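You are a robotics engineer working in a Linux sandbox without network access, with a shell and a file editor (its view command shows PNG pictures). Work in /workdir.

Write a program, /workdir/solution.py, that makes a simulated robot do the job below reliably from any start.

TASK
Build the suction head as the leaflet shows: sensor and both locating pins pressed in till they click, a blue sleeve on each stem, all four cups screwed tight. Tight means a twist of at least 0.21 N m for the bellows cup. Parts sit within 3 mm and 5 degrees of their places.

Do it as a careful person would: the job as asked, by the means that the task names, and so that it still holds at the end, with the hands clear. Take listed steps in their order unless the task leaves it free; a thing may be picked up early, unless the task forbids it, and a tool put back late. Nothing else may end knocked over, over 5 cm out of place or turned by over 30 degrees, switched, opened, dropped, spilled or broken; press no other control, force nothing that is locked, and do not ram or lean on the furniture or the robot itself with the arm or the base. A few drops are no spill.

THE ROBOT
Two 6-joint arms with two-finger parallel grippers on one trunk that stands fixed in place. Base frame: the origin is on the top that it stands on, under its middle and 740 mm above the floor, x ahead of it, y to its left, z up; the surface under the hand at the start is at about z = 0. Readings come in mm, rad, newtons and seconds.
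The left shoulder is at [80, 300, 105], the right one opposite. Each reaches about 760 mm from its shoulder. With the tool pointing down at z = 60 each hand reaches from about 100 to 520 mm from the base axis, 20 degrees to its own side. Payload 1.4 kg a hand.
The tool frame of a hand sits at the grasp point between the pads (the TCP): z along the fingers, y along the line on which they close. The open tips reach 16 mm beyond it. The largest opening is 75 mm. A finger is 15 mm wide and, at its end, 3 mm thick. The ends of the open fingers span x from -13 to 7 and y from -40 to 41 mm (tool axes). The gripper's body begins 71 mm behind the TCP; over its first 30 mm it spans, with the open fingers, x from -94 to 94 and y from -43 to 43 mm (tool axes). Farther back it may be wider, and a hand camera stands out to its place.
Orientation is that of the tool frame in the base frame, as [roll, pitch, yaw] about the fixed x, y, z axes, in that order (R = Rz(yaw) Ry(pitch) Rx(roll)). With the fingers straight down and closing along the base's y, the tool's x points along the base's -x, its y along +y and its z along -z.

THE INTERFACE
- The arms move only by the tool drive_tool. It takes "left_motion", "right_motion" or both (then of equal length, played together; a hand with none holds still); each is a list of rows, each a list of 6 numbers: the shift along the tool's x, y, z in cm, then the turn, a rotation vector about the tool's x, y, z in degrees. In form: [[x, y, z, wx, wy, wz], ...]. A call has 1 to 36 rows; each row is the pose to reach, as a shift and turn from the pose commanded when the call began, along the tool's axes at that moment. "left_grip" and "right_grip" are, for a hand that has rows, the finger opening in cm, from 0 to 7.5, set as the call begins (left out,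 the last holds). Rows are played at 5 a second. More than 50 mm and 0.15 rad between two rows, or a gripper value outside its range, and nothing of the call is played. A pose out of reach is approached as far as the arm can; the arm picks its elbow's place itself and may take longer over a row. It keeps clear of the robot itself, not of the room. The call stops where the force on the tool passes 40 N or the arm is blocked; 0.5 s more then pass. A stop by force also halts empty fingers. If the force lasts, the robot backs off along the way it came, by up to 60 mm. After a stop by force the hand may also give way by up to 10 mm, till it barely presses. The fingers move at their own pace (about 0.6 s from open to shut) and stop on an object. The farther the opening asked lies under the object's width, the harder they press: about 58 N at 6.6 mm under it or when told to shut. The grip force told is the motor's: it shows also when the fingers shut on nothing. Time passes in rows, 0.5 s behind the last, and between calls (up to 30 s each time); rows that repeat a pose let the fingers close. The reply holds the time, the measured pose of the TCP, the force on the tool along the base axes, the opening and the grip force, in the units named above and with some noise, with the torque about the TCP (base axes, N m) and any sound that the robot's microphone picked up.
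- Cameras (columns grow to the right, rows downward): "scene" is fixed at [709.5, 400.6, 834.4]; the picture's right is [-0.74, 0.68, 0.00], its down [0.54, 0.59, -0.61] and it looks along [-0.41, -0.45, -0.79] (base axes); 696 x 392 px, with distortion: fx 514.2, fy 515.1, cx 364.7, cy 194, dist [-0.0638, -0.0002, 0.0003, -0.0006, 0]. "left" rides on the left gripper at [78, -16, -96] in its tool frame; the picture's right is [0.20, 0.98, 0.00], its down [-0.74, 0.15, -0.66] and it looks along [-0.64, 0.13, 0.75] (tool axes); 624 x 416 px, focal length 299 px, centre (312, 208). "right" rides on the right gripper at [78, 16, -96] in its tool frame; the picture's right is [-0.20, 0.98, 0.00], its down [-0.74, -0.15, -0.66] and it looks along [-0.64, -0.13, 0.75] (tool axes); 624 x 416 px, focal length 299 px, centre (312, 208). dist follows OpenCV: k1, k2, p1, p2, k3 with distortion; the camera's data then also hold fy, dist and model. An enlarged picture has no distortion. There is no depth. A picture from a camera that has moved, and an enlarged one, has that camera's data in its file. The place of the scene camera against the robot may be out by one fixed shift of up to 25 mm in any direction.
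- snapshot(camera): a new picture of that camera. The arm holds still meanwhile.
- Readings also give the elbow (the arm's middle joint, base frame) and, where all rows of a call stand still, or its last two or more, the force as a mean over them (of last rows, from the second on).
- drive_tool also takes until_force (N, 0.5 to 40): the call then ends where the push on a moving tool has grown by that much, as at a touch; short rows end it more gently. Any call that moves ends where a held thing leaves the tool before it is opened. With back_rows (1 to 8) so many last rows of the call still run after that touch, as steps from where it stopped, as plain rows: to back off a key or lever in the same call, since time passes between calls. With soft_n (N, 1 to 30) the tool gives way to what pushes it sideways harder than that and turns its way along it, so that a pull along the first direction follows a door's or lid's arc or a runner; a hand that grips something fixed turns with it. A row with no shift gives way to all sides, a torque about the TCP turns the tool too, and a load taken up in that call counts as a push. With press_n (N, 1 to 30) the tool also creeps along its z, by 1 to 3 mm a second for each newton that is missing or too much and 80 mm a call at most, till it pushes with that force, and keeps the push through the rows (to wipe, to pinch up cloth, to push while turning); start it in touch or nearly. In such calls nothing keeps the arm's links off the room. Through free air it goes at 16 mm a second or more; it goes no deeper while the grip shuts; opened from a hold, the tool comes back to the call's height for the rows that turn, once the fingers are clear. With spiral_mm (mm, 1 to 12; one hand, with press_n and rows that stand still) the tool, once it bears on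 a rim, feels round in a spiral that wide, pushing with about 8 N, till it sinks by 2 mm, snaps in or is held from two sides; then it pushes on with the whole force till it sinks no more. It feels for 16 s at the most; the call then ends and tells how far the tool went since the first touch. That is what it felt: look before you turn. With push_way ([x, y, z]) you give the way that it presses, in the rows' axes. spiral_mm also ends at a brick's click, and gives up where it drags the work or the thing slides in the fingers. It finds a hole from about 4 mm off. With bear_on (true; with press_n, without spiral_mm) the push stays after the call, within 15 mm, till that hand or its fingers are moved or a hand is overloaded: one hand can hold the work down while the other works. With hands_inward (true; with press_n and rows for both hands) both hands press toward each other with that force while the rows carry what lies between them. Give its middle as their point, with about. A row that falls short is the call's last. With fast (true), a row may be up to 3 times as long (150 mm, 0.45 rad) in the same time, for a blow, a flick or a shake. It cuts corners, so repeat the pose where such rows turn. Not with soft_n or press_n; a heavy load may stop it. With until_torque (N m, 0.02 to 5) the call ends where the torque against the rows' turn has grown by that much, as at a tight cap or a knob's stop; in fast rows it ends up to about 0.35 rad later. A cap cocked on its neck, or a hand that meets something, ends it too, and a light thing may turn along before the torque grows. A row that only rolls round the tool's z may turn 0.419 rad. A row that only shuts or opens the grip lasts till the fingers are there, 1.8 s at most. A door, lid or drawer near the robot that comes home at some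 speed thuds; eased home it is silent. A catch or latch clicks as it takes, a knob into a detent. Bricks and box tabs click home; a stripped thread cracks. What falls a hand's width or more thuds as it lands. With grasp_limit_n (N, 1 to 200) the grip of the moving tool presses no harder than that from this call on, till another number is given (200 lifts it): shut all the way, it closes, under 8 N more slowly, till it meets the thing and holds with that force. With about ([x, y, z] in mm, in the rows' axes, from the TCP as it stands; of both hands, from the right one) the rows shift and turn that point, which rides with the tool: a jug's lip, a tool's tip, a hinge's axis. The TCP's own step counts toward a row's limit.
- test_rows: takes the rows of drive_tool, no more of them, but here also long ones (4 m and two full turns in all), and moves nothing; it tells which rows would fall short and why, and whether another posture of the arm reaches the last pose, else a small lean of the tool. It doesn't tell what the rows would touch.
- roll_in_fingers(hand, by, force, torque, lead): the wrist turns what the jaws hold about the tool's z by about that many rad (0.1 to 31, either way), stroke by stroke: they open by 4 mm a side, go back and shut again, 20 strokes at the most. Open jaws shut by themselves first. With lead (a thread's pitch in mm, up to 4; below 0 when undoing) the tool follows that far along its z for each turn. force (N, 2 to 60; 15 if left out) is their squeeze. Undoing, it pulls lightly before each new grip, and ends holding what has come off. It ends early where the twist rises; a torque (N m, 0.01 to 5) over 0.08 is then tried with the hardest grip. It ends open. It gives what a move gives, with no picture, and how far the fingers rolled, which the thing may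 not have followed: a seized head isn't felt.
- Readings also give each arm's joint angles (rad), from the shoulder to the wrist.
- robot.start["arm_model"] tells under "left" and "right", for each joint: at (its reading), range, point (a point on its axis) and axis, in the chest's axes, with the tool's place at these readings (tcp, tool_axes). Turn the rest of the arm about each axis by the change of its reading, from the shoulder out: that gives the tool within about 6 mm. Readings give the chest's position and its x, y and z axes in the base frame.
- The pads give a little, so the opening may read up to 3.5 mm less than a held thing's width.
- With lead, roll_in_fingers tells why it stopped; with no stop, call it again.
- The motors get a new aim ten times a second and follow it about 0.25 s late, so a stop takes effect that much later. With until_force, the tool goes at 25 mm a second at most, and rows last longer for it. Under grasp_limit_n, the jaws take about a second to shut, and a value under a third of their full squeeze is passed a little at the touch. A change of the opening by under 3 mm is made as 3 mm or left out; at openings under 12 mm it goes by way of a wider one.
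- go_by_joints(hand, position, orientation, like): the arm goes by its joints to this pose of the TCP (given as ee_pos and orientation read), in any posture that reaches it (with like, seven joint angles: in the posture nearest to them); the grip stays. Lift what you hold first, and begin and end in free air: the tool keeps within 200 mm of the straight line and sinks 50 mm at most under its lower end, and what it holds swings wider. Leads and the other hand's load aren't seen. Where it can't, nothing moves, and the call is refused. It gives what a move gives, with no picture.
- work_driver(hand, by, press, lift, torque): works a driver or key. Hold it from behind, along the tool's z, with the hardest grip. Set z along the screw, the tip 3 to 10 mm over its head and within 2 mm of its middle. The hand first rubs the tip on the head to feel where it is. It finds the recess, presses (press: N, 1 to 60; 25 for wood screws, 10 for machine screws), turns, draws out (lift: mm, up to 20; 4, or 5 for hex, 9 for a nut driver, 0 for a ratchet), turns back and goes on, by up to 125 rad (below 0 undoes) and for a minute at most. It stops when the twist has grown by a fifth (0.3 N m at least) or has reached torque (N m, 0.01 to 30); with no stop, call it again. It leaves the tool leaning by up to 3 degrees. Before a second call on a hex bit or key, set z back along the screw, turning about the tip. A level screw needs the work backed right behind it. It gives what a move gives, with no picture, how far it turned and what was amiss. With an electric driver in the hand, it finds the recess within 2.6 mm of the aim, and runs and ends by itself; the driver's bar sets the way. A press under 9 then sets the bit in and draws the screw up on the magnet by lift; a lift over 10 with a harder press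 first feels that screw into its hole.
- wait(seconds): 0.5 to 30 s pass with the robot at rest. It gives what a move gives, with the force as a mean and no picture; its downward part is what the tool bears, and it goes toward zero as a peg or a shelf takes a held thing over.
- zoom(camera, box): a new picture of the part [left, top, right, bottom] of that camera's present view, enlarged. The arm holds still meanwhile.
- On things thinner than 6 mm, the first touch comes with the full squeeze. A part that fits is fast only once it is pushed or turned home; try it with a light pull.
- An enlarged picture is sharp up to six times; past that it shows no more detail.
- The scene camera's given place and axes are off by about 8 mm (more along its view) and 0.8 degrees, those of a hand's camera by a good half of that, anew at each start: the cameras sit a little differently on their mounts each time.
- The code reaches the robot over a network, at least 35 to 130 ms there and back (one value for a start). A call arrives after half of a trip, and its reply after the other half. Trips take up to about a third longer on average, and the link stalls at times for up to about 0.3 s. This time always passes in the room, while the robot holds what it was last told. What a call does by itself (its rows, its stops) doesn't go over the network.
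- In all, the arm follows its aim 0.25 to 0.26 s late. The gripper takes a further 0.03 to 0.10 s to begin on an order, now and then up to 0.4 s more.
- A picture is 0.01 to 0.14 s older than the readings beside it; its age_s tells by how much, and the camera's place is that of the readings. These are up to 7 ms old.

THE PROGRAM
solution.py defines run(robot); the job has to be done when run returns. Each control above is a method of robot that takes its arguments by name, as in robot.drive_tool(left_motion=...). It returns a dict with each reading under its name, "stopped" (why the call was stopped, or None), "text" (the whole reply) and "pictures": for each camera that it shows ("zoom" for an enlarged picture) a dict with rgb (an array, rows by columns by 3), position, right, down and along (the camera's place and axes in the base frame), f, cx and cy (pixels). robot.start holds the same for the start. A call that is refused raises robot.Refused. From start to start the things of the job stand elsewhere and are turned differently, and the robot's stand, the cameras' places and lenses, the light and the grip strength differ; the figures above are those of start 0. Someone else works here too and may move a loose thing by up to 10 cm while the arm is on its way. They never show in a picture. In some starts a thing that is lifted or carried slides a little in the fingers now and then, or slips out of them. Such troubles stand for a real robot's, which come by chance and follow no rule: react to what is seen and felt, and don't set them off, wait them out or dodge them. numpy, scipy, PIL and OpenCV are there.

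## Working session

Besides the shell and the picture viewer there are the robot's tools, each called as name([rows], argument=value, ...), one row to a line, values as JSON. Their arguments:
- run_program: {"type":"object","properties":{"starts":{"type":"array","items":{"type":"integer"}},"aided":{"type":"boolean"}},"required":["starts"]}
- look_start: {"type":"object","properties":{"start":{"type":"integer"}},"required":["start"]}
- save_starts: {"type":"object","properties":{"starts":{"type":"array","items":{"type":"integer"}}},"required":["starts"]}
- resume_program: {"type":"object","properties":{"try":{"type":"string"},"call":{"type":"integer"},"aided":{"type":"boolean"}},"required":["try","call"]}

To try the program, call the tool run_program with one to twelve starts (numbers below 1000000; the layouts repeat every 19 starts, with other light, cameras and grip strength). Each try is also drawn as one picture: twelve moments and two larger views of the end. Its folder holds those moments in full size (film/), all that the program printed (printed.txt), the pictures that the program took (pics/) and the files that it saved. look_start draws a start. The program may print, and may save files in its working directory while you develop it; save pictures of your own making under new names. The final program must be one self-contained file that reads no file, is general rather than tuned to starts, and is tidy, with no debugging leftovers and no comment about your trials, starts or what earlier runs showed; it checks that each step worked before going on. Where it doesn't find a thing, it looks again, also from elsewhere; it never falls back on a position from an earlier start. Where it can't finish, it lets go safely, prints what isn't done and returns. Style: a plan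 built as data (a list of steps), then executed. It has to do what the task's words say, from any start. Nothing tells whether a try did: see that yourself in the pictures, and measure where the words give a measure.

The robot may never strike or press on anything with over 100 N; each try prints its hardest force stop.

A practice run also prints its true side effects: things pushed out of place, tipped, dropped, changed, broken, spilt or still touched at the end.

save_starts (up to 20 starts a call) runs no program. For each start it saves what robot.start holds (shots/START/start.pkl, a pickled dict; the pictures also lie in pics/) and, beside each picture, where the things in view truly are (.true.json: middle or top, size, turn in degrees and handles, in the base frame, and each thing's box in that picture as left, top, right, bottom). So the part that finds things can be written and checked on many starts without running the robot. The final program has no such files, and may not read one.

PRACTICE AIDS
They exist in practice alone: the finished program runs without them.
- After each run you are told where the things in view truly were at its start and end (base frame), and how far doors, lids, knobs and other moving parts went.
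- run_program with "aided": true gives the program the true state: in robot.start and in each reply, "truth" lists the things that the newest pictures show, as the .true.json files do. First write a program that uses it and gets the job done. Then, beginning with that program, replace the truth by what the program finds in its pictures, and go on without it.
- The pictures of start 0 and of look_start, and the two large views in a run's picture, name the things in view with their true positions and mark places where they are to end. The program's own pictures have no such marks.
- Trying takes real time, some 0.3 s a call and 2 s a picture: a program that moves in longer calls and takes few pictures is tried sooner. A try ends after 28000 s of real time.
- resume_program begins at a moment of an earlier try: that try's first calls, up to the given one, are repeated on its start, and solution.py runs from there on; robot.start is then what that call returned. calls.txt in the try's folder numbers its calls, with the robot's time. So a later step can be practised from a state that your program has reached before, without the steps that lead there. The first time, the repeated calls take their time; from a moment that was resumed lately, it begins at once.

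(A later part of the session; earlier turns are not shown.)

```bash
cd /workdir && cat src/a_base.py src/b_shapes.py src/c_things.py
```

```text
"""Builds the suction head: sensor, two locating pins, four sleeves, four cups.

Lengths are in mm and angles in rad. A pose is a 4 x 4 matrix. Every part is found with the
scene camera, measured with the hand camera before the grip and again in the fingers, and
lined up with the plate as the same camera sees it.
"""
import functools
import itertools
import re
from contextlib import suppress
from dataclasses import dataclass

import cv2
import numpy as np
from scipy.sparse.csgraph import dijkstra
from scipy.spatial.transform import Rotation

UP = np.array([0.0, 0.0, 1.0])
DEG = np.pi / 180


class Setback(Exception):
    """An attempt that did not work; it may be made again."""


class Stop(Setback):
    """A move that ended before its last row."""


# ---------------------------------------------------------------- poses

def turn(axis, angle):
    """Rotation matrix about the x, y or z axis."""
    c, s = np.cos(angle), np.sin(angle)
    return np.array({"x": [[1, 0, 0], [0, c, -s], [0, s, c]],
                     "y": [[c, 0, s], [0, 1, 0], [-s, 0, c]],
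                     "z": [[c, -s, 0], [s, c, 0], [0, 0, 1]]}[axis])


def pose(position=(0, 0, 0), axes=None):
    matrix = np.eye(4)
    matrix[:3, 3] = position
    if axes is not None:
        matrix[:3, :3] = axes
    return matrix


def small_pose(six):
    """Pose from a shift and a rotation vector."""
    return pose(six[:3], cv2.Rodrigues(np.array(six[3:], float))[0])


def six_of(matrix):
    return np.r_[matrix[:3, 3], Rotation.from_matrix(matrix[:3, :3]).as_rotvec()]


def inverse(matrix):
    return pose(-matrix[:3, :3].T @ matrix[:3, 3], matrix[:3, :3].T)


def apply(matrix, points):
    return np.asarray(points, float) @ matrix[:3, :3].T + matrix[:3, 3]


def shifted(matrix, offset):
    return pose(matrix[:3, 3] + offset, matrix[:3, :3])


def flat_pose(x, y, yaw=0.0, z=0.0):
    return pose((x, y, z), turn("z", yaw))


def bearing(vector):
    return np.arctan2(vector[1], vector[0])


def norm(vector):
    return np.linalg.norm(vector, axis=-1)


def unit(vector):
    return vector / np.maximum(norm(vector), 1e-9)[..., None]


def wrapped(angle):
    return (angle + np.pi) % (2 * np.pi) - np.pi


def jacobian(function, x, step=1e-4):
    value = function(x)
    return value, np.stack([(function(x + step * e) - value) / step for e in np.eye(len(x))], -1)


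# ---------------------------------------------------------------- shapes

def ring(radius, height, spacing, centre=(0, 0)):
    """Points and tangents of a level circle."""
    count = max(12, int(2 * np.pi * radius / spacing))
    angle = np.arange(count) * 2 * np.pi / count
    c, s = np.cos(angle), np.sin(angle)
    return (np.c_[centre[0] + radius * c, centre[1] + radius * s, np.full(count, height)],
            np.c_[-s, c, np.zeros(count)])


def line(start, end, spacing):
    """Points and tangents of a straight edge."""
    start, end = np.asarray(start, float), np.asarray(end, float)
    count = max(2, int(norm(end - start) / spacing))
    share = (np.arange(count)[:, None] + 0.5) / count
    return start + share * (end - start), np.tile(unit(end - start), (count, 1))


def joined(edges):
    return np.vstack([e[0] for e in edges]), np.vstack([e[1] for e in edges])


class Turned:
    """A turned part: its outline is (radius, height) pairs from the foot upward."""

    def __init__(self, outline, rings, flanks):
        self.outline = np.array(outline, float)
        self.rings, self.flanks = rings, flanks
        self.radius, self.height = self.outline.max(0)

    def edges(self, eye, spacing=1.5):
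        """The rims and flanks that show from the eye, in the part's own frame."""
        found = [ring(r, h, spacing) for r, h in self.rings]
        for index in self.flanks:
            (r0, h0), (r1, h1) = self.outline[index:index + 2]
            cosine = (r0 + (r1 - r0) / (h1 - h0) * (eye[2] - h0)) / max(norm(eye[:2]), 1e-6)
            for side in (-1, 1) if abs(cosine) < 1 else ():
                out = turn("z", bearing(eye) + side * np.arccos(cosine))[:, 0]
                found.append(line(out * r0 + UP * h0, out * r1 + UP * h1, spacing))
        points, tangents = joined(found)
        shown = ~self.hides(points, eye, -0.12)
        return points[shown], tangents[shown]

    def hides(self, points, eye, margin):
        """Which points the part, grown by the margin, covers as seen from the eye."""
        rays = unit(eye - points)
        middle = np.sum((UP * self.height / 2 - points) * rays, 1)
        span = np.hypot(self.radius, self.height / 2) + margin
        hidden = norm(points + middle[:, None] * rays - UP * self.height / 2) < span
        along = np.maximum(middle[hidden, None] + np.linspace(-span, span, 64), 0.6)
        walk = points[hidden, None] + along[..., None] * rays[hidden, None]
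        level = walk[..., 2]
        wall = np.interp(level, self.outline[:, 1], self.outline[:, 0]) + margin
        inside = (norm(walk[..., :2]) < wall) & (level > -margin) & (level < self.height + margin)
        hidden[hidden] = inside.any(1)
        return hidden

    def hull(self, low=0.0, high=99.0):
        """Points on the surface between two heights."""
        return np.vstack([ring(r, h, 3)[0] for r, h in self.outline if low <= h <= high])


class Slab:
    """A flat block with holes; its frame lies in the middle of its top."""

    def __init__(self, half_length, half_width, thickness, holes):
        self.half = np.array([half_length, half_width])
        self.thickness, self.holes = thickness, holes
        self.corners = np.array([(1, 1, 0), (-1, 1, 0), (-1, -1, 0), (1, -1, 0)]) * [*self.half, 0]

    def edges(self, eye, spacing=3.0):
        found = [ring(radius, 0, spacing / 2, centre) for centre, radius in self.holes]
        for start, end in zip(self.corners, np.roll(self.corners, -1, 0)):
            outside = (eye - start) @ unit(np.cross(end - start, UP))
            face = outside * self.thickness / eye[2]
            if face > 0:
                found.append(line(start - UP * self.thickness, end - UP * self.thickness, spacing))
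            if face <= 0 or face > 2.5:
                found.append(line(start, end, spacing))
        return joined(found)

    def hides(self, points, eye, margin):
        rays = eye - points
        low, high = np.r_[-self.half, -self.thickness] - margin, np.r_[self.half, 0] + margin
        with np.errstate(divide="ignore", invalid="ignore"):
            a, b = (low - points) / rays, (high - points) / rays
        return np.maximum(np.minimum(a, b).max(1), 0) < np.maximum(a, b).min(1)

    def hull(self):
        return np.vstack([self.corners, self.corners - UP * self.thickness])


class Group:
    """Shapes at fixed poses in one frame; they hide each other, as do the screens."""

    def __init__(self, members, screens=()):
        self.members, self.screens = list(members), list(screens)

    def edges(self, eye):
        found = []
        for index, (shape, place) in enumerate(self.members):
            points, tangents = shape.edges(apply(inverse(place), eye))
            points, tangents = apply(place, points), tangents @ place[:3, :3].T
            others = [m for k, m in enumerate(self.members) if k != index and isinstance(m[0], Turned)]
            for other, at in others + self.screens:
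                back = inverse(at)
                shown = ~other.hides(apply(back, points), apply(back, eye), 0.8)
                points, tangents = points[shown], tangents[shown]
            found.append((points, tangents))
        return joined(found)


# ---------------------------------------------------------------- the things of the job

SLEEVE = Turned([(10.5, 0), (10.5, 22)], rings=[(10.5, 0), (10.5, 22), (4.5, 22)], flanks=[0])
SENSOR = Turned([(8, 0), (9, 1), (9, 11.99), (12, 12), (12, 49.5), (10.6, 49.51), (10.6, 55), (9.5, 56)],
                rings=[(9, 1), (12, 12), (12, 49.5), (10.6, 55)], flanks=[1, 3])
PIN = Turned([(4.5, 0), (6, 2), (6, 11.99), (9, 12), (9, 42), (3, 58)],
             rings=[(6, 2), (9, 12), (3, 58)], flanks=[1, 3, 4])
CUP = Turned([(15.9, 0), (15.9, 14.2), (9, 14.21), (12.9, 17.9), (9, 22), (12.9, 26), (9, 30), (14.8, 36.6),
              (14.8, 37.4)], rings=[(15.9, 0), (15.9, 14.2), (12.9, 17.9), (12.9, 26), (14.8, 37.1)], flanks=[0])
STEM = Turned([(3.95, 0), (3.95, 29.4), (3.3, 30)], rings=[(3.95, 0), (3.3, 30)], flanks=[0])
PLATE_TOP = 58.0
STEM_PLACES = [(x, y) for x in (-68, 68) for y in (-36, 36)]
PIN_PLACES = [(0, -42), (0, 42)]
PLATE = Slab(92, 58, 15.3, [((0, 0), 9.3)] + [(seat, 6.3) for seat in PIN_PLACES])
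PLATE_BLOCK = Slab(91, 57, 19, [])
FLANGE = Turned([(50, 0), (50, 10), (36, 10.01), (36, 39)], rings=[], flanks=[])
FITTING = np.array([(x, y, z) for x in (90, 116) for y in (-8, 8) for z in (-16, 0)], float)
HOLDER_TOP, HOLDER_DEPTH = 20.0, 12.0
HOLDER = Slab(80, 28, 20, [((0, 0), 9.3), ((-55, 0), 6.3), ((55, 0), 6.3)])
HOLDER_SLOTS = [-55.0, 0.0, 55.0]
BOARD = pose((0, -96.5, 0), turn("x", np.arctan2(265, 134.5)))
BOARD_HEIGHT = 297
DRAWINGS = [(-147, 198, 80, 34, 1.0), (-49, 198, 80, 34, 0.5), (49, 198, 80, 34, 0.5), (148, 198, 80, 34, 0.5),
            (-148, 42, 70, 30, 0.3), (-25, 55, 100, 40, 0.7), (121, 66, 126, 83, 1.0)]
LEAFLET_FACES = [((1, 0, 0), 210), ((-1, 0, 0), 210), ((0, -0.892, 0.452), 86), ((0, 0.976, 0.217), 94), (UP, 265)]
LEAFLET_CORNERS = np.array([(x, y, z) for x in (-210, 210) for y, z in ((-96.5, 0), (38, 265), (96.5, 0))])
MAST = np.array([(*point, 30) for point in np.linspace((0, 0, 70), (-148, 0, 555), 14)] + [(0, 0, 25, 48)])


@dataclass(frozen=True)
class Kind:
    """A kind of part. Its foot meets its seat at the height mouth over the plate and ends at home."""
    name: str
    shape: Turned
    width: float
    hold: float
    mouth: float
    home: float

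    def resting(self, spot, heading=0.0, tip=0.0):
        """The pose of such a part that rests with its middle over the spot, tipped toward the heading."""
        axes, (radii, heights) = turn("z", heading) @ turn("y", tip), self.shape.outline.T
        lowest = (heights * np.cos(tip) - radii * abs(np.sin(tip))).min()
        return pose(spot - axes[:, 2] * (1, 1, 0) * self.shape.height / 2 - UP * lowest, axes)


SENSORS = Kind("sensor", SENSOR, width=24, hold=28, mouth=0, home=-12)
PINS = Kind("locating pin", PIN, width=18, hold=27, mouth=0, home=-12)
SLEEVES = Kind("sleeve", SLEEVE, width=21, hold=11, mouth=30, home=0)
CUPS = Kind("cup", CUP, width=31, hold=8, mouth=30, home=22)


class Fingers:
    """The two fingers at an opening, in the tool's frame."""

    TIP = 16.0

    def __init__(self, opening):
        self.opening = opening

    def corner(self, side, x, outward, z):
        return np.array([x, side * (self.opening / 2 + outward), z])

    def edges(self, eye):
        outer = [(7, 2.5, 14), (7, 7.0, -12.1), (7, 18.4, -40)]
        inner = [(7, 2.5, 14), (7, 0, 16), (-4.8, 0, 16), (-16.8, 0, 2.6), (-43.2, 0, -35)]
        return joined([line(self.corner(side, *a), self.corner(side, *b), 1.5)
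                       for side in (-1, 1) for path in (outer, inner) for a, b in zip(path, path[1:])])

    def hulls(self):
        """Convex pieces that cover the fingers and the body behind them."""
        tip = [(7, 0, 16), (7, 3, 16), (-5, 0, 16), (-5, 3, 16)]
        waist = [(7, 0, -12), (7, 7, -12), (-28, 0, -12), (-28, 7, -12)]
        root = [(x, outward, z) for x in (8, -60) for outward in (0, 25) for z in (-50, -64)]
        body = [(x, y, z) for x in (10, -94) for y in (-65, 65) for z in (-54, -75)]
        return [np.array([self.corner(side, *p) for p in piece])
                for side in (-1, 1) for piece in (tip + waist, waist + root)] + [np.array(body, float)]
```

```bash
cd /workdir && cat src/d_vision.py src/e_reach.py
```

```text
# ---------------------------------------------------------------- pictures

def picture_from(robot, camera, box=None):
    if box is None:
        return robot.snapshot(camera=camera)["pictures"][camera]
    return robot.zoom(camera=camera, box=box)["pictures"]["zoom"]


class View:
    """One picture with its camera's data. Points are in the camera's frame unless named as room points."""

    def __init__(self, picture):
        self.rgb = np.ascontiguousarray(picture["rgb"][..., :3])
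        self.f, self.centre = picture["f"], np.array([picture["cx"], picture["cy"]]) - 0.5
        if picture.get("dist") is not None:
            lens = np.array([[self.f, 0, self.centre[0]],
                             [0, picture.get("fy", self.f), self.centre[1]], [0, 0, 1]])
            ideal = np.array([[self.f, 0, self.centre[0]], [0, self.f, self.centre[1]], [0, 0, 1]])
            self.rgb = cv2.undistort(self.rgb, lens, np.array(picture["dist"], float), None, ideal)
        u, _, v = np.linalg.svd(np.array([picture["right"], picture["down"], picture["along"]]).T)
        self.told = self.camera = pose(picture["position"], u @ v)
        self.size = np.array(self.rgb.shape[1::-1])
        self.smooth = cv2.GaussianBlur(self.rgb.astype(np.float32), (0, 0), 0.9)
        self.slopes = None
        self.blocked = np.zeros(self.rgb.shape[:2], np.uint8)

    def ratio(self, upper, lower):
        """The logarithm of one colour channel over another."""
        return np.log((self.smooth[..., upper] + 8) / (self.smooth[..., lower] + 8))

    def orange(self):
        return np.clip((self.ratio(0, 2) - 0.35) / 0.5, 0, 1)

    def coarse(self, feature, shrink):
        """A smaller view that shows a feature, 0 to 1, in place of the colours."""
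        size = tuple(int(v) for v in self.size // shrink)
        crop = (slice(size[1] * shrink), slice(size[0] * shrink))
        grey = cv2.resize(np.float32(feature[crop]) * 40, size, interpolation=cv2.INTER_AREA)
        cx, cy = (self.centre + 0.5) / shrink
        right, down, along, position = self.told[:3].T
        view = View(dict(rgb=np.dstack([grey] * 3), f=self.f / shrink, cx=cx, cy=cy,
                         right=right, down=down, along=along, position=position))
        view.blocked = cv2.dilate(cv2.resize(self.blocked[crop], size), np.ones((3, 3), np.uint8))
        return view

    def pixels(self, points):
        return points[..., :2] / np.maximum(points[..., 2:], 1.0) * self.f + self.centre

    def local(self, room_points):
        return apply(inverse(self.camera), room_points)

    def sample(self, image, pixels):
        table = np.ascontiguousarray(pixels, np.float32).reshape(len(pixels), -1, 2)
        found = np.concatenate([cv2.remap(image, table[k:k + 30000], None, cv2.INTER_LINEAR,
                                          borderMode=cv2.BORDER_REPLICATE) for k in range(0, len(table), 30000)])
        return found.reshape(pixels.shape[:-1] + image.shape[2:])

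    def read(self, feature, room_points):
        """The feature at the room points; 0 where they are out of view."""
        seen = self.local(room_points)
        pixels = self.pixels(seen)
        inside = ((pixels > 1) & (pixels < self.size - 2)).all(-1) & (seen[..., 2] > 40)
        return self.sample(np.float32(feature), pixels) * inside

    def is_open(self, pixels):
        """Which pixels lie in the picture and not on the robot."""
        inside = ((pixels > 3) & (pixels < self.size - 4)).all(-1)
        cell = np.clip(pixels, 0, self.size - 1).astype(int)
        return inside & (self.blocked[cell[..., 1], cell[..., 0]] == 0)

    def covered_by(self, room_points, grow=0.0):
        """Which pixels the hull of the points covers, grown by some pixels."""
        seen, mask = self.local(room_points), np.zeros_like(self.blocked)
        if seen[:, 2].max() > 1:
            corners = cv2.convexHull(np.clip(self.pixels(seen) * 16, -2e5, 2e5).astype(np.int32))
            cv2.fillConvexPoly(mask, corners, 1, shift=4)
            cv2.polylines(mask, [corners], True, 1, max(1, int(2 * grow)), shift=4)
        return mask

    def block(self, room_points, grow=2.0):
        self.blocked |= self.covered_by(room_points, grow)

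    def box_round(self, room_points, margin=12):
        """The box of the picture that shows these points."""
        pixels = self.pixels(self.local(room_points))
        half = self.size * np.clip(((np.ptp(pixels, axis=0) / 2 + margin) / self.size).max(), 0.1, 0.5)
        middle = np.clip((pixels.min(0) + pixels.max(0)) / 2, half, self.size - half)
        return [int(v) for v in (*(middle - half), *(middle + half))]

    def block_balls(self, balls, grow):
        for centre, radius in zip(self.local(balls[:, :3]), balls[:, 3] + grow):
            pixel = self.pixels(centre)
            if centre[2] > radius and np.abs(pixel).max() < 3000:
                cv2.circle(self.blocked, (int(pixel[0]), int(pixel[1])), int(self.f * radius / centre[2]), 1, -1)

    def outline(self, place, points, tangents):
        """Pixels and normals of a shape's edges, and which of them can be seen."""
        seen = apply(place, points)
        pixels = self.pixels(seen)
        along = unit(self.pixels(apply(place, points + 0.1 * tangents)) - pixels)
        return pixels, np.c_[-along[:, 1], along[:, 0]], self.is_open(pixels) & (seen[:, 2] > 15)

    def edge_score(self, pixels, normals):
        """How plainly the picture shows edges with these normals at these pixels, 0 to 1."""
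        if self.slopes is None:
            soft = cv2.GaussianBlur(self.smooth, (0, 0), 0.9)
            du, dv = (cv2.Sobel(soft, cv2.CV_32F, *order) / 8 for order in ((1, 0), (0, 1)))
            self.slopes = np.dstack([(du * du).sum(2), (du * dv).sum(2), (dv * dv).sum(2)])
        uu, uv, vv = np.moveaxis(self.sample(self.slopes, pixels), -1, 0)
        a, b = normals.T
        across = np.sqrt(np.maximum(a * a * uu + 2 * a * b * uv + b * b * vv, 0))
        along = np.sqrt(np.maximum(uu + vv - across ** 2, 0))
        return np.maximum(across - 1.5 * along, 0) / (across + 2.5)

    def nearest_edges(self, pixels, normals, reach):
        """Offsets along the normals to the colour edges within reach, and their strengths."""
        steps = np.arange(-reach - 1, reach + 1.01, 0.5)
        across = pixels[:, None] + steps[:, None] * normals[:, None]
        sideways = np.c_[normals[:, 1], -normals[:, 0]][:, None]
        colour = sum(self.sample(self.smooth, across + k * sideways) for k in (-1.2, 0, 1.2)) / 3
        slope, steps = norm(colour[:, 2:] - colour[:, :-2]), steps[1:-1]
        peak = np.zeros(slope.shape, bool)
        peak[:, 1:-1] = (slope[:, 1:-1] >= slope[:, 2:]) & (slope[:, 1:-1] > slope[:, :-2])
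        merit = peak * np.sqrt(slope) * np.exp(-0.5 * (steps / (0.7 * reach)) ** 2)
        best, row = np.clip(merit.argmax(1), 1, len(steps) - 2), np.arange(len(pixels))
        before, top, after = slope[row, best - 1], slope[row, best], slope[row, best + 1]
        fine = np.clip(0.25 * (before - after) / np.minimum(before - 2 * top + after, -1e-6), -0.5, 0.5)
        return steps[best] + fine, top * peak[row, best]


@dataclass
class Fit:
    """A shape's place, how many of its edge points the pictures show, and how many of these lie on an edge."""
    x: np.ndarray
    place: np.ndarray
    shown: int
    count: int

    @property
    def share(self):
        return self.count / max(self.shown, 1)


def fit_edges(views, shape, place_of, x, prior, spread, reaches=(5, 3, 2, 1.5), shows=None):
    """Moves a shape until its edges lie on those of the pictures, all taken from one place.

    place_of(x) is the shape's pose in the camera's frame; x is expected at prior +- spread.
    """
    x, stiffness = np.array(x, float), np.diag(1 / np.square(spread))
    for reach in reaches:
        place = place_of(x)
        points, tangents = shape.edges(inverse(place)[:3, 3])
        if shows is not None:
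            shown = shows(apply(place, points))
            points, tangents = points[shown], tangents[shown]
        rows, gaps, strengths = [np.zeros((0, len(x)))], [[]], [[]]
        for view in views:
            pixels, normals, shown = view.outline(place, points, tangents)
            if shown.any():
                gap, strength = view.nearest_edges(pixels[shown], normals[shown], reach)
                slope = jacobian(lambda y: view.pixels(apply(place_of(y), points[shown])), x)[1]
                rows.append(np.einsum("ni,nik->nk", normals[shown], slope))
                gaps.append(gap)
                strengths.append(strength)
        rows, gaps, strengths = np.vstack(rows), np.concatenate(gaps), np.concatenate(strengths)
        trust = strengths ** 2 / (strengths ** 2 + 3.0 ** 2)
        step = np.zeros(len(x))
        for scale in (1.0, 0.6, 0.4, 0.3, 0.3):
            weight = trust / (1 + ((gaps - rows @ step) / (scale * reach)) ** 2) ** 2 / 0.6 ** 2
            information = rows.T @ (weight[:, None] * rows)
            step = np.linalg.solve(information + stiffness, rows.T @ (weight * gaps) + stiffness @ (prior - x))
        x += step
    met = (np.abs(gaps - rows @ step) < 0.8) & (strengths > 1.5)
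    return Fit(x, place_of(x), len(met), int(met.sum()))


def grid(*spans):
    """All combinations of steps; a span is (half range, step), or 0 for none."""
    steps = [np.arange(-int(s[0] / s[1]), int(s[0] / s[1]) + 1) * s[1] if s else [0.0] for s in spans]
    return np.stack(np.meshgrid(*steps), -1).reshape(-1, len(spans))


def find_edges(views, shape, place_of, prior, spread, trials, reaches=(4, 3, 2, 1.5), shows=None, keep=3):
    """Like fit_edges, but begins at the most promising of many trial offsets from the prior."""
    view, prior, place = views[0], np.array(prior, float), place_of(np.array(prior, float))
    points, tangents = shape.edges(inverse(place)[:3, 3])
    _, normals, shown = view.outline(place, points, tangents)
    if shows is not None:
        shown &= shows(apply(place, points))
    chosen = np.flatnonzero(shown)[::1 + shown.sum() // 250]
    starts = [prior]
    if len(chosen) > 10:
        pixels, slope = jacobian(lambda x: view.pixels(apply(place_of(x), points[chosen])), prior)
        moved = pixels + np.einsum("nik,tk->tni", slope, trials)
        score = view.edge_score(moved, normals[chosen]).mean(1)
        score -= 0.003 * np.sum((trials / spread) ** 2, 1)
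        starts = []
        while len(starts) < keep and score.max() > -1:
            best = score.argmax()
            starts.append(prior + trials[best])
            score[np.abs(moved[:, ::8] - moved[best, ::8]).max((1, 2)) < 4] = -9
    fits = [fit_edges(views, shape, place_of, x, prior, spread, reaches, shows) for x in starts]
    return max(fits, key=lambda f: f.share - 0.003 * np.sum(((f.x - prior) / spread) ** 2))


# ---------------------------------------------------------------- the arms' geometry
# A posture is six angles: swing, shoulder, elbow, wrist pitch, wrist tilt, roll.

BASES = {"left": np.array([60.0, 300.0, 105.0]), "right": np.array([60.0, -300.0, 105.0])}
SHOULDER_OUT, UPPER_ARM, FOREARM, WRIST_DROP = 20.0, 264.0, np.array([245.0, 0, 60.0]), 74.0
WRIST_TO_TCP = np.array([44.0, 0, 166.3])
LOWEST = np.array([-2.5, -0.45, 0.75, -1.536, -1.5, -2.059])
HIGHEST = np.array([2.5, 2.059, 3.054, 1.536, 1.5, 2.059])
LEVERS = np.array([380.0, 380, 330, 240, 170, 110])
DOWN = np.diag([-1.0, 1, -1])


def turns(axis, angles):
    return Rotation.from_euler(axis, np.reshape(angles, (-1, 1))).as_matrix()


def links(hand, postures):
    """Points of the arm from the shoulder out, the wrist's axes and the tool's pose for each posture."""
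    q = np.atleast_2d(postures)
    swing = turns("z", q[:, 0])
    shoulder = BASES[hand] + swing[:, :, 0] * SHOULDER_OUT
    elbow = shoulder + (swing @ turns("y", q[:, 1]))[:, :, 2] * UPPER_ARM
    forearm_axes = swing @ turns("y", q[:, 1] + q[:, 2] - np.pi / 2)
    crook, knuckle = elbow + forearm_axes[:, :, 2] * FOREARM[2], elbow + forearm_axes @ FOREARM
    wrist_axes = swing @ turns("y", q[:, 1:4].sum(1) - np.pi)
    wrist = knuckle - wrist_axes[:, :, 2] * WRIST_DROP
    tool = np.tile(np.eye(4), (len(q), 1, 1))
    tool[:, :3, :3] = wrist_axes @ turns("x", q[:, 4]) @ turns("z", q[:, 5]) @ DOWN
    tool[:, :3, 3] = wrist + tool[:, :3, :3] @ WRIST_TO_TCP
    return shoulder, elbow, crook, knuckle, wrist, wrist_axes, tool


def tool_of(hand, posture):
    return links(hand, posture)[-1][0]


def posture_of(hand, tool):
    """The posture that puts the tool there, or None; joint ends are not looked at."""
    wrist = tool[:3, 3] - tool[:3, :3] @ WRIST_TO_TCP - BASES[hand]
    swing = bearing(wrist)
    rest = turn("z", -swing) @ tool[:3, :3] @ DOWN
    pitch = np.arctan2(rest[0, 2], rest[2, 2])
    out = norm(wrist[:2]) - SHOULDER_OUT + WRIST_DROP * np.sin(pitch)
    high = wrist[2] + WRIST_DROP * np.cos(pitch)
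    span = np.hypot(out, high)
    cosine = (UPPER_ARM ** 2 + span ** 2 - FOREARM @ FOREARM) / (2 * UPPER_ARM * span)
    if abs(cosine) >= 1:
        return None
    shoulder = np.arctan2(out, high) - np.arccos(cosine)
    elbow = (np.arctan2(out - UPPER_ARM * np.sin(shoulder), high - UPPER_ARM * np.cos(shoulder))
             + np.arctan2(FOREARM[2], FOREARM[0]) - shoulder)
    return np.array([swing, shoulder, elbow, pitch + np.pi - shoulder - elbow,
                     -np.arcsin(rest[1, 2]), np.arctan2(rest[1, 0], rest[1, 1])])


def leeway(posture):
    """How far the posture is from the joints' ends; a nearly straight elbow counts as an end."""
    return min((posture - LOWEST).min(), (HIGHEST - posture).min())


def hand_axes(heading, lean=0.0):
    """Tool axes with the camera looking along the heading and the fingers leaning that way."""
    return turn("z", heading) @ turn("y", -lean) @ DOWN


def hand_balls(hand, opening):
    """Balls (x, y, z, radius) that fill the gripper and its camera, in the tool's frame."""
    balls = []
    for z, back, thick in [(14.5, -4, 3), (8, -10, 4), (1, -17, 5.5), (-7, -28, 6.5), (-16, -42, 9),
                           (-27, -60, 13), (-40, -86, 19), (-54, -84, 25)]:
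        for x in np.linspace(back, 7 - thick / 2, 2 + int(-back / (thick + 3))):
            balls += [(x, side * (opening + thick) / 2, z, thick / 2) for side in (-1, 1)]
    wide = max(opening / 2 + 25, 43) - 16
    balls += [(x, y, -76, 19) for x in (-79, -55, -31, -7) for y in np.linspace(-wide, wide, 4)]
    balls += [(-44, 0, z, 35) for z in (-110, -140)] + [(-82, 0, -105, 18)]
    camera = np.array([85, 17 if hand == "right" else -17, -104])
    balls += [(*(camera + k * (np.array([-15, 0, -125]) - camera)), 9) for k in (0.25, 0.5, 0.75)]
    return np.array(balls + [(*camera, 19)], float)


def arm_balls(hand, postures, carried):
    """Centres and radii of balls that fill the arm; those carried by the tool come first."""
    shoulder, elbow, crook, knuckle, wrist, wrist_axes, tool = links(hand, postures)
    moved = np.einsum("nij,kj->nki", tool[:, :3, :3], carried[:, :3]) + tool[:, None, :3, 3]
    rest = [(wrist, 40), (wrist + 62 * wrist_axes[:, :, 0], 38)]
    rest += [(elbow, 48)] + [(crook + k * (knuckle - crook), 48) for k in np.linspace(0, 1, 7)]
    rest += [(shoulder + k * (elbow - shoulder), 42) for k in (-0.3, 0, 0.2, 0.4, 0.6, 0.8)]
    centres = np.concatenate([moved, np.stack([c for c, _ in rest], 1)], 1)
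    return centres, np.r_[carried[:, 3], [r for _, r in rest]]


class Obstacles:
    """What an arm has to keep off: convex blocks, upright posts and balls."""

    def __init__(self):
        self.blocks, self.posts, self.balls = [], [], np.zeros((0, 4))

    def add_block(self, place, faces):
        """Faces are (outward normal, distance from the origin) in the block's own frame."""
        normals = np.array([n for n, _ in faces], float) @ place[:3, :3].T
        self.blocks.append((normals, np.array([d for _, d in faces]) + normals @ place[:3, 3]))

    def add_box(self, place, half_x, half_y, depth=99.0):
        """The place is that of the middle of its top."""
        self.add_block(place, [((1, 0, 0), half_x), ((-1, 0, 0), half_x), ((0, 1, 0), half_y),
                               ((0, -1, 0), half_y), (UP, 0), (-UP, depth)])

    def add_post(self, position, radius, top):
        self.posts.append((position[0], position[1], radius, top))

    def distance(self, points, reach=150.0):
        """The distance of each point from the nearest obstacle, up to the reach."""
        flat = points.reshape(-1, 3)
        least = np.full(len(flat), reach)
        low, high = flat.min(0) - reach, flat.max(0) + reach
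        for normals, offsets in self.blocks:
            least = np.minimum(least, (flat @ normals.T - offsets).max(1))
        for x, y, radius, top in self.posts:
            if low[0] < x < high[0] and low[1] < y < high[1] and low[2] < top:
                aside, above = np.hypot(flat[:, 0] - x, flat[:, 1] - y) - radius, flat[:, 2] - top
                least = np.minimum(least, np.where((aside > 0) & (above > 0), np.hypot(aside, above),
                                                   np.maximum(aside, above)))
        for ball in self.balls[((self.balls[:, :3] > low) & (self.balls[:, :3] < high)).all(1)]:
            least = np.minimum(least, norm(flat - ball[:3]) - ball[3])
        return least.reshape(points.shape[:-1])

    def clearance(self, arm, postures, carried, floor=0.0):
        """The least gap of the arm in each posture to the obstacles, the floor and itself.

        The fingertips may come close to the table itself.
        """
        centres, radii = arm.fill(postures, carried)
        moving, upper_arm = centres[:, :-6], centres[:, None, -6:]
        above = moving[..., 2] - floor + 12 * (radii[:-6] < 3.5) * (floor == 0)
        gaps = np.minimum(self.distance(moving, 100.0), above) - radii[:-6]
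        bulky = np.flatnonzero(carried[:, 3] > 9)
        own = norm(centres[:, bulky, None] - upper_arm) - radii[bulky, None] - radii[-1]
        return np.minimum(gaps.min(1), own.min((1, 2)))


def travel(a, b):
    """About how far the hand goes between two postures."""
    return norm((np.asarray(a) - b) * LEVERS)


def between(a, b, step):
    return np.linspace(a, b, 2 + int(travel(a, b) / step))


def find_way(clearance, start, goal, wanted=22.0):
    """Postures that lead from start to goal with a gap that grows to the wanted one, or None."""
    ends = np.minimum(clearance(np.array([start, goal])), wanted) - 1.5

    def is_free(postures):
        needed = np.minimum(ends[0] + 0.1 * travel(postures, start), ends[1] + 0.1 * travel(postures, goal))
        return clearance(postures) >= np.minimum(needed, wanted)

    if is_free(between(start, goal, 10)).all():
        return [start, goal]
    random = np.random.default_rng(0)
    for spread in (40, 80, 140, 220):
        share = np.clip(random.uniform(-0.3, 1.3, (300, 1)), 0, 1)
        scatter = random.normal(size=(300, 6)) * random.uniform(0.3, 1, (300, 1)) * [0.6, 1, 1, 0.7, 0.15, 0.5]
        nodes = np.clip(start + share * (goal - start) + scatter * spread / LEVERS, LOWEST + 0.06, HIGHEST - 0.06)
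        nodes = np.vstack([start, goal, nodes[is_free(nodes)][:70]])
        cost, known = travel(nodes[:, None], nodes[None]) + 25.0, set()
        for _ in range(250):
            before = dijkstra(cost, indices=1, return_predecessors=True)[1]
            if before[0] < 0:
                break
            route = [0]
            while route[-1] != 1:
                route.append(before[route[-1]])
            for a, b in zip(route, route[1:]):
                if (a, b) not in known and not is_free(between(nodes[a], nodes[b], 10)).all():
                    cost[a, b] = cost[b, a] = np.inf
                    break
                known.add((a, b))
            else:
                return list(nodes[route])
    return None
```

```bash
cd /workdir && cat src/f_bench.py
```

```text
# ---------------------------------------------------------------- finding things on the bench

class Colours:
    """How much each pixel of a view looks like the mat and like the things on it, 0 to 1."""

    def __init__(self, view):
        self.view = view
        green, blue, light = view.ratio(1, 0), view.ratio(2, 1), np.log(view.smooth + 8)
        mat = (green > 0.2) & (blue < 0.25)
        mat = mat if mat.mean() > 0.01 else green >= np.median(green)
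        green = green / max(np.median(green[mat]), 0.25)
        blue, light = blue - np.median(blue[mat]), light - np.median(light[mat], 0)
        dim = np.clip(-light[..., 2] / 0.2 - 1.5, 0, 1)
        self.blue = np.clip((blue - 0.12 - 0.2 * dim) / 0.15, 0, 1)
        self.mat = np.clip((green - 0.3) / 0.3, 0, 1) * (1 - self.blue)
        self.orange = view.orange()
        plain = (1 - self.mat) * (1 - self.blue) * (1 - self.orange)
        self.pale = plain * np.clip(light[..., 0] / 0.4 - 1, 0, 1)
        self.dark = plain * np.clip(-light[..., 1] / 0.3, 0, 1)

    def shown(self, feature):
        """The feature where nothing known stands in the way, else 0."""
        return feature * (self.view.blocked == 0)

    # A mark is (feature, points of a thing, weight): what the picture has to show at these points.

    def plate_marks(self):
        return [(self.shown(self.orange - self.pale - self.mat), patch(88, 54, PLATE_TOP, 13), 1.0),
                (self.shown(self.orange), patch(102, 68, PLATE_TOP - 6, 9, rim=True), -0.6)]

    def leaflet_marks(self):
        points = patch(200, 138, 0, 17) + (0, BOARD_HEIGHT / 2, 0)
        tint = sum(depth * ((np.abs(points[:, 0] - u) < width / 2) & (np.abs(points[:, 1] - v) < height / 2))
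                   for u, v, width, height, depth in DRAWINGS)
        board, mat = apply(BOARD, points).round(3), self.shown(self.mat)
        return [(self.shown(self.orange), board, 6 * (tint - 0.25)), (mat, board, -2.0),
                (mat, patch(200, 0, 0, 20) + (0, -108, 0), 0.15)]

    def holder_marks(self, with_sensor):
        cap = ring(3, HOLDER_TOP - HOLDER_DEPTH + SENSOR.height - 1, 3)[0]
        return [(self.shown(self.pale - self.mat), patch(76, 24, HOLDER_TOP, 9), 1.0),
                (self.shown(self.pale - 0.3 * self.mat), patch(92, 40, HOLDER_TOP - 8, 9, rim=True), -0.8),
                (self.shown(self.orange) - 0.7, cap, 0.4 * with_sensor)]

    def part_marks(self, kind):
        if kind is SLEEVES:
            body = np.vstack([ring(7, z, 5)[0] for z in (3, 11, 20)])
            return [(self.shown(self.blue - self.mat), body, 1.0), (self.blue, ring(32, 11, 10)[0], -1.0)]
        body = np.vstack([ring(r, z, 6)[0] for r, z in ((8, 20), (8, 28), (11, 36), (4, 36))])
        around = np.vstack([ring(r, 22, 12)[0] for r in (36, 44)])
        return [(self.shown(self.dark - self.mat), body, 1.0), (0.3 * self.mat - 3 * self.dark, around, 1.0)]


def patch(half_x, half_y, z, step, rim=False):
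    """Points that fill a level rectangle, or only its rim."""
    xs, ys = (np.linspace(-half, half, 1 + int(2 * half / step)) for half in (half_x, half_y))
    return np.array([(x, y, z) for x in xs for y in ys if not rim or abs(x) == half_x or abs(y) == half_y])


def placings(view, marks, middle, span, step, yaws):
    """A thing's scores at the flat poses round the middle, as [yaw, x, y], and the steps in x and y."""
    border = int(max(norm(points[:, :2]).max() for _, points, _ in marks) / step) + 1
    steps = np.arange(-int(span / step) - border, int(span / step) + border + 1) * step
    ground = np.stack(np.meshgrid(middle[0] + steps, middle[1] + steps, 0, indexing="ij"), -1)[:, :, 0]
    size = len(steps) - 2 * border
    scores = np.zeros((len(yaws), size, size), np.float32)
    for feature, points, weight in marks:
        weights = np.broadcast_to(np.float32(weight / len(points)), len(points))
        for z in np.unique(points[:, 2]):
            level, chosen = view.read(feature, ground + UP * z), points[:, 2] == z
            for score, yaw in zip(scores, yaws):
                cells = np.rint(points[chosen] @ turn("z", yaw).T / step).astype(int) + border
                for (i, j, _), share in zip(cells, weights[chosen]):
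                    score += share * level[i:i + size, j:j + size]
    return scores, steps[border:-border]


def best_placing(view, marks, middle, span, step, yaws):
    """The flat pose that scores best, refined on a finer grid, and its score."""
    for _ in range(2):
        scores, steps = placings(view, marks, middle, span, step, yaws)
        k, i, j = np.unravel_index(scores.argmax(), scores.shape)
        middle, yaw = (middle[0] + steps[i], middle[1] + steps[j]), yaws[k]
        span, step, yaws = 2 * step, step / 3, yaw + np.linspace(-6, 6, 9) * DEG
    return flat_pose(*middle, yaw), float(scores.max())


def score_at(view, marks, place):
    return sum(np.mean(view.read(feature, apply(place, points)) * weight) for feature, points, weight in marks)


def peaks(view, marks, middle, span, least):
    """The places of a round thing that score above the least, with their scores, best first."""
    scores, steps = placings(view, marks, middle, span, 3.0, [0.0])
    scores, found = cv2.GaussianBlur(scores[0], (0, 0), 0.8), []
    while scores.max() > least:
        i, j = np.unravel_index(scores.argmax(), scores.shape)
        found.append((np.array([middle[0] + steps[i], middle[1] + steps[j], 0.0]), float(scores.max())))
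        cv2.circle(scores, (int(j), int(i)), 8, 0.0, -1)
    return found


# ---------------------------------------------------------------- what is known of the bench

@dataclass(eq=False)
class Part:
    """A part that is not yet built in. It rests on the spot, which is off by up to doubt."""
    kind: Kind
    spot: np.ndarray
    doubt: float
    heading: float = 0.0
    tip: float = 0.0
    slot: float = None
    failures: int = 0
    barred: tuple = ()

    @property
    def place(self):
        return self.kind.resting(self.spot, self.heading, self.tip)

    @property
    def middle(self):
        return apply(self.place, UP * self.kind.shape.height / 2)

    @property
    def top(self):
        return 2 * self.middle[2] - self.spot[2]

    @property
    def lying(self):
        return np.sin(self.tip) > 0.5

    def hull(self):
        return apply(self.place, self.kind.shape.hull())


class Bench:
    """The plate (the pose of its top), the leaflet, the holder and the parts, as last seen."""

    def __init__(self):
        self.plate = self.leaflet = self.holder = None
        self.holder_missed = True
        self.parts, self.built, self.fallen, self.walls = [], {}, [], []
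        self.ground = [base[:2] for base in BASES.values()]
        self.doubt = 30.0

    def fixtures(self):
        """The turned things on the plate, in its frame."""
        return ([(STEM, pose((*seat, 0))) for seat in STEM_PLACES if (CUPS, seat) not in self.built]
                + [(kind.shape, pose((*seat, height))) for (kind, seat), height in self.built.items()])

    def screens(self, frame, without):
        """What may hide a part from a camera, as shapes with their poses in the frame."""
        body = [(PLATE_BLOCK, np.eye(4)), (FLANGE, pose(-UP * PLATE_TOP))]
        things = [(shape, self.plate @ place) for shape, place in body + self.fixtures()]
        things += [(part.kind.shape, part.place) for part in self.parts if part not in without]
        return [(shape, inverse(frame) @ place) for shape, place in things if norm((place - frame)[:3, 3]) < 250]

    def set_holder(self, place, doubt):
        if self.holder is None:
            self.parts += [Part(PINS if slot else SENSORS, place[:3, 3], doubt, slot=slot) for slot in HOLDER_SLOTS]
        elif place[:3, 0] @ self.holder[:3, 0] < 0:
            place = place @ flat_pose(0, 0, np.pi)
        self.holder, self.holder_missed = place, False
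        for part in self.parts:
            if part.slot is not None:
                part.spot, part.doubt = apply(place, (part.slot, 0, -HOLDER_DEPTH)), doubt

    def find_plate(self, view, colours):
        """Finds the plate and the leaflet in a view of the whole bench; tells whether it did."""
        place, score = best_placing(view, colours.plate_marks(), (300, 0), 450, 9, np.arange(0, 180, 6) * DEG)
        self.plate = shifted(place, UP * PLATE_TOP)
        self.block_plate(view)
        facing = [yaw for yaw in np.arange(0, 360, 6) * DEG
                  if (place - view.camera)[:3, 3] @ turn("z", yaw)[:, 1] > -100]
        self.leaflet, leaflet_score = best_placing(view, colours.leaflet_marks(), place[:2, 3], 450, 12, facing)
        if self.plate[:3, 1] @ self.leaflet[:3, 1] < 0:
            self.plate = self.plate @ flat_pose(0, 0, np.pi)
        return score > 0.4 and leaflet_score > 0.2

    def set_walls(self, balls):
        """Takes walls to stand behind the leaflet and at the bench's end, but beyond these balls."""
        along, back = self.plate[:3, :2].T
        nearest = [(back, back @ self.leaflet[:3, 3] + 100), (along, along @ self.plate[:3, 3] + 630)]
        self.walls = [(way, max(far, (balls[:, :3] @ way + balls[:, 3]).max() + 12)) for way, far in nearest]

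    def block_plate(self, view):
        view.block(apply(self.plate, np.vstack([PLATE.corners, PLATE.corners - UP * 22])))
        for side in (-1, 1):
            view.block(apply(self.plate, FITTING * (side, 1, 1)))
        for shape, place in self.fixtures():
            view.block(apply(self.plate @ place, shape.hull()))

    def survey(self, view, doubt, wide=False):
        """Takes in what a view shows; only a wide one shows enough of the leaflet to place it."""
        colours = Colours(view)
        self.block_plate(view)
        if wide:
            self.leaflet = self.followed(view, colours.leaflet_marks(), self.leaflet, 12, 0.3, 0.03)
        view.block(apply(self.leaflet, LEAFLET_CORNERS * (1.04, 1.08, 1.02)))
        self.survey_holder(view, colours, doubt)
        self.block_parts(view, [part for part in self.parts if part.kind in (SENSORS, PINS) or part.tip])
        for kind, least in ((SLEEVES, 0.4), (CUPS, 0.7)):
            self.survey_parts(view, colours, kind, least, doubt)

    @staticmethod
    def followed(view, marks, place, step, least, gain):
        """The place of a thing that may have been moved: a new one only if that fits plainly better."""
        yaws = bearing(place[:, 0]) + np.arange(-42, 43, 6) * DEG
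        found, score = best_placing(view, marks, place[:2, 3], 130, step, yaws)
        return found if score > max(least, score_at(view, marks, place) + gain) else place

    def survey_holder(self, view, colours, doubt):
        marks = colours.holder_marks(self.holder is None or any(part.slot == 0 for part in self.parts))
        if self.holder_missed:
            place, score = best_placing(view, marks, self.plate[:2, 3], 450, 6, np.arange(0, 180, 7.5) * DEG)
            if score < 0.42 or not self.is_on_table(place[:3, 3], beside_holder=False):
                return
            self.set_holder(shifted(place, UP * HOLDER_TOP), doubt)
        known = flat_pose(*self.holder[:2, 3], bearing(self.holder[:, 0]))
        place = self.followed(view, marks, known, 6, 0.42, 0.15)
        if place is not known:
            self.set_holder(shifted(place, UP * HOLDER_TOP), doubt)
        view.block(apply(self.holder, HOLDER.hull() * 1.05))

    def block_parts(self, view, parts):
        for part in parts:
            view.block(apply(part.place, part.kind.shape.hull() * (1.4, 1.4, 1.05)))

    def is_on_table(self, position, beside_holder=True):
        """Whether a loose part can stand there: ahead of the robot, beside its feet, and not far from the plate."""
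        x, y, _ = apply(inverse(self.plate), position)
        on_foot = norm(position[:2]) < 58 or abs(position[0] - 60) < 44 and abs(abs(position[1]) - 300) < 108
        taken = [(self.plate, (50, 50)), (self.leaflet, (205, 90))]
        if beside_holder and not self.holder_missed:
            taken.append((self.holder, HOLDER.half + 6))
        covered = any((np.abs(apply(inverse(at), position)[:2]) < half).all() for at, half in taken)
        return position[0] > -60 and not on_foot and not covered and abs(x) < 480 and -340 < y < 300

    def survey_parts(self, view, colours, kind, least, doubt):
        eye, seen = view.camera[:3, 3], []
        for position, _ in peaks(view, colours.part_marks(kind), self.plate[:2, 3], 540, least):
            if eye[2] - kind.shape.height < 0.35 * norm(eye - position) or not self.is_on_table(position):
                continue
            known = [(norm((p.middle - position)[:2]), p) for p in self.parts if p.kind is kind and p not in seen]
            gap, part = min(known, key=lambda pair: pair[0], default=(np.inf, None))
            if gap > 32:
                part = Part(kind, position, doubt)
                self.parts.append(part)
            elif not part.tip and (doubt < part.doubt or gap > 2.5 * doubt):
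                part.spot, part.doubt = position, doubt
            seen.append(part)
        bare = colours.shown(colours.mat)
        for part in [p for p in self.parts if p.kind is kind and p not in seen]:
            misplaced = part.doubt >= 5 and not self.is_on_table(part.spot)
            if misplaced or view.read(bare, part.middle + patch(6, 6, 0, 4)).mean() > 0.85:
                self.parts.remove(part)

    def forget_doubtful(self):
        """Drops the standing sleeves and cups that were never measured closely, so that they are looked for anew."""
        self.parts = [part for part in self.parts if part.doubt < 5 or part.slot is not None or part.tip]

    def unknown_things(self, view):
        """Spots on the table and on the plate where the view shows something that is not known to be there."""
        colours = Colours(view)
        self.block_parts(view, self.parts)
        for shape, place in self.fixtures():
            view.block(apply(self.plate @ place, shape.hull() * (1.25, 1.25, 1.03)))
        top = apply(self.plate, PLATE.corners * 0.97)
        on_plate = colours.shown(1 - colours.orange) * view.covered_by(top)
        self.block_plate(view)
        view.block(apply(self.leaflet, LEAFLET_CORNERS * (1.02, 1.04, 1.02)))
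        if self.holder is not None:
            view.block(apply(self.holder, HOLDER.hull() * 1.05))
        found = []
        for level, odd, least in ((0.0, colours.shown(1 - colours.mat), 0.4), (PLATE_TOP, on_plate, 0.3)):
            marks = [(odd, np.vstack([ring(r, level + 9, 4)[0] for r in (3, 7)]), 1.0), (odd, ring(42, level + 9, 10)[0], -1.5)]
            for spot, score in peaks(view, marks, self.plate[:2, 3], 120 if level else 540, least):
                inside = (np.abs(apply(inverse(self.plate), spot)[:2]) < PLATE.half).all()
                if inside if level else self.is_on_table(spot):
                    found.append((score, spot + UP * level))
        return [spot for _, spot in sorted(found, key=lambda pair: -pair[0])]

    def recognised(self, view, kind, spot, doubt):
        """The part of this kind that the view shows resting near the spot in whatever way, or None."""
        def tried(heading, tip):
            def place_of(x):
                return inverse(view.camera) @ kind.resting(spot + x[:3], heading + x[3], tip)

            shape = Group([(kind.shape, np.eye(4))], self.screens(kind.resting(spot, heading, tip), ()))
            turning = 0.11 if tip == np.pi / 2 else 1e-4
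            fit = find_edges([view], shape, place_of, np.zeros(4), np.array([25, 25, 1, turning]),
                             grid((24, 1), (24, 1), 0, (turning, 0.1)), (6, 4, 3, 2), keep=1)
            tried.log.append((fit.share, fit.count, heading + fit.x[3], tip, shape, fit))  #DEV
            return fit.share * (fit.count > 40), Part(kind, spot + fit.x[:3], doubt, heading + fit.x[3], tip)

        tried.log = []  #DEV
        ways = [(0.0, 0.0)] + [(0.0, np.pi)] * (kind is CUPS) + [(k * np.pi / 10, np.pi / 2) for k in range(20)]
        share, part = max((tried(*way) for way in ways), key=lambda pair: pair[0])
        tried.log.sort(key=lambda e: -e[0]); log('! recognised', kind.name, part.spot.round(), [(round(float(e[0]), 2), e[1], round(e[2] / DEG), round(e[3] / DEG)) for e in tried.log[:4]], show=([view], *tried.log[0][4:]))  #DEV
        return part if share > 0.5 else None

    def obstacles(self, without=None):
        """What the arms keep off, but for one part or what stands at one seat."""
        found = Obstacles()
        grow = self.doubt
        found.add_box(self.plate, PLATE.half[0] + grow, PLATE.half[1] + grow, 20)
        found.add_box(self.plate, FITTING[:, 0].max() + grow, 8 + grow, 20)
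        found.add_post(self.plate[:3, 3], FLANGE.radius, FLANGE.height)
        for shape, place in self.fixtures():
            top = apply(self.plate @ place, UP * shape.height)
            if tuple(place[:2, 3]) != without:
                found.add_post(top, shape.radius + grow, top[2])
        found.add_block(self.leaflet, [(normal, far + 8 + 0.6 * grow) for normal, far in LEAFLET_FACES])
        for normal, distance in self.walls:
            found.add_block(np.eye(4), [(-normal, -distance)])
        if self.holder is not None:
            found.add_box(self.holder, *HOLDER.half)
        for part in self.parts:
            if part is not without:
                shape = part.kind.shape
                for height in np.linspace(3, shape.height - 3, 5) if part.lying else [0]:
                    found.add_post(apply(part.place, UP * height), shape.radius + part.doubt / 2, part.top)
        for base in BASES.values():
            found.add_box(pose((base[0], base[1], 50)), 48, 112)
        found.add_post((0, 0), 52, 55)
        found.add_post((0, 0), 46, 125)
        found.balls = MAST[:9]
        return found
```

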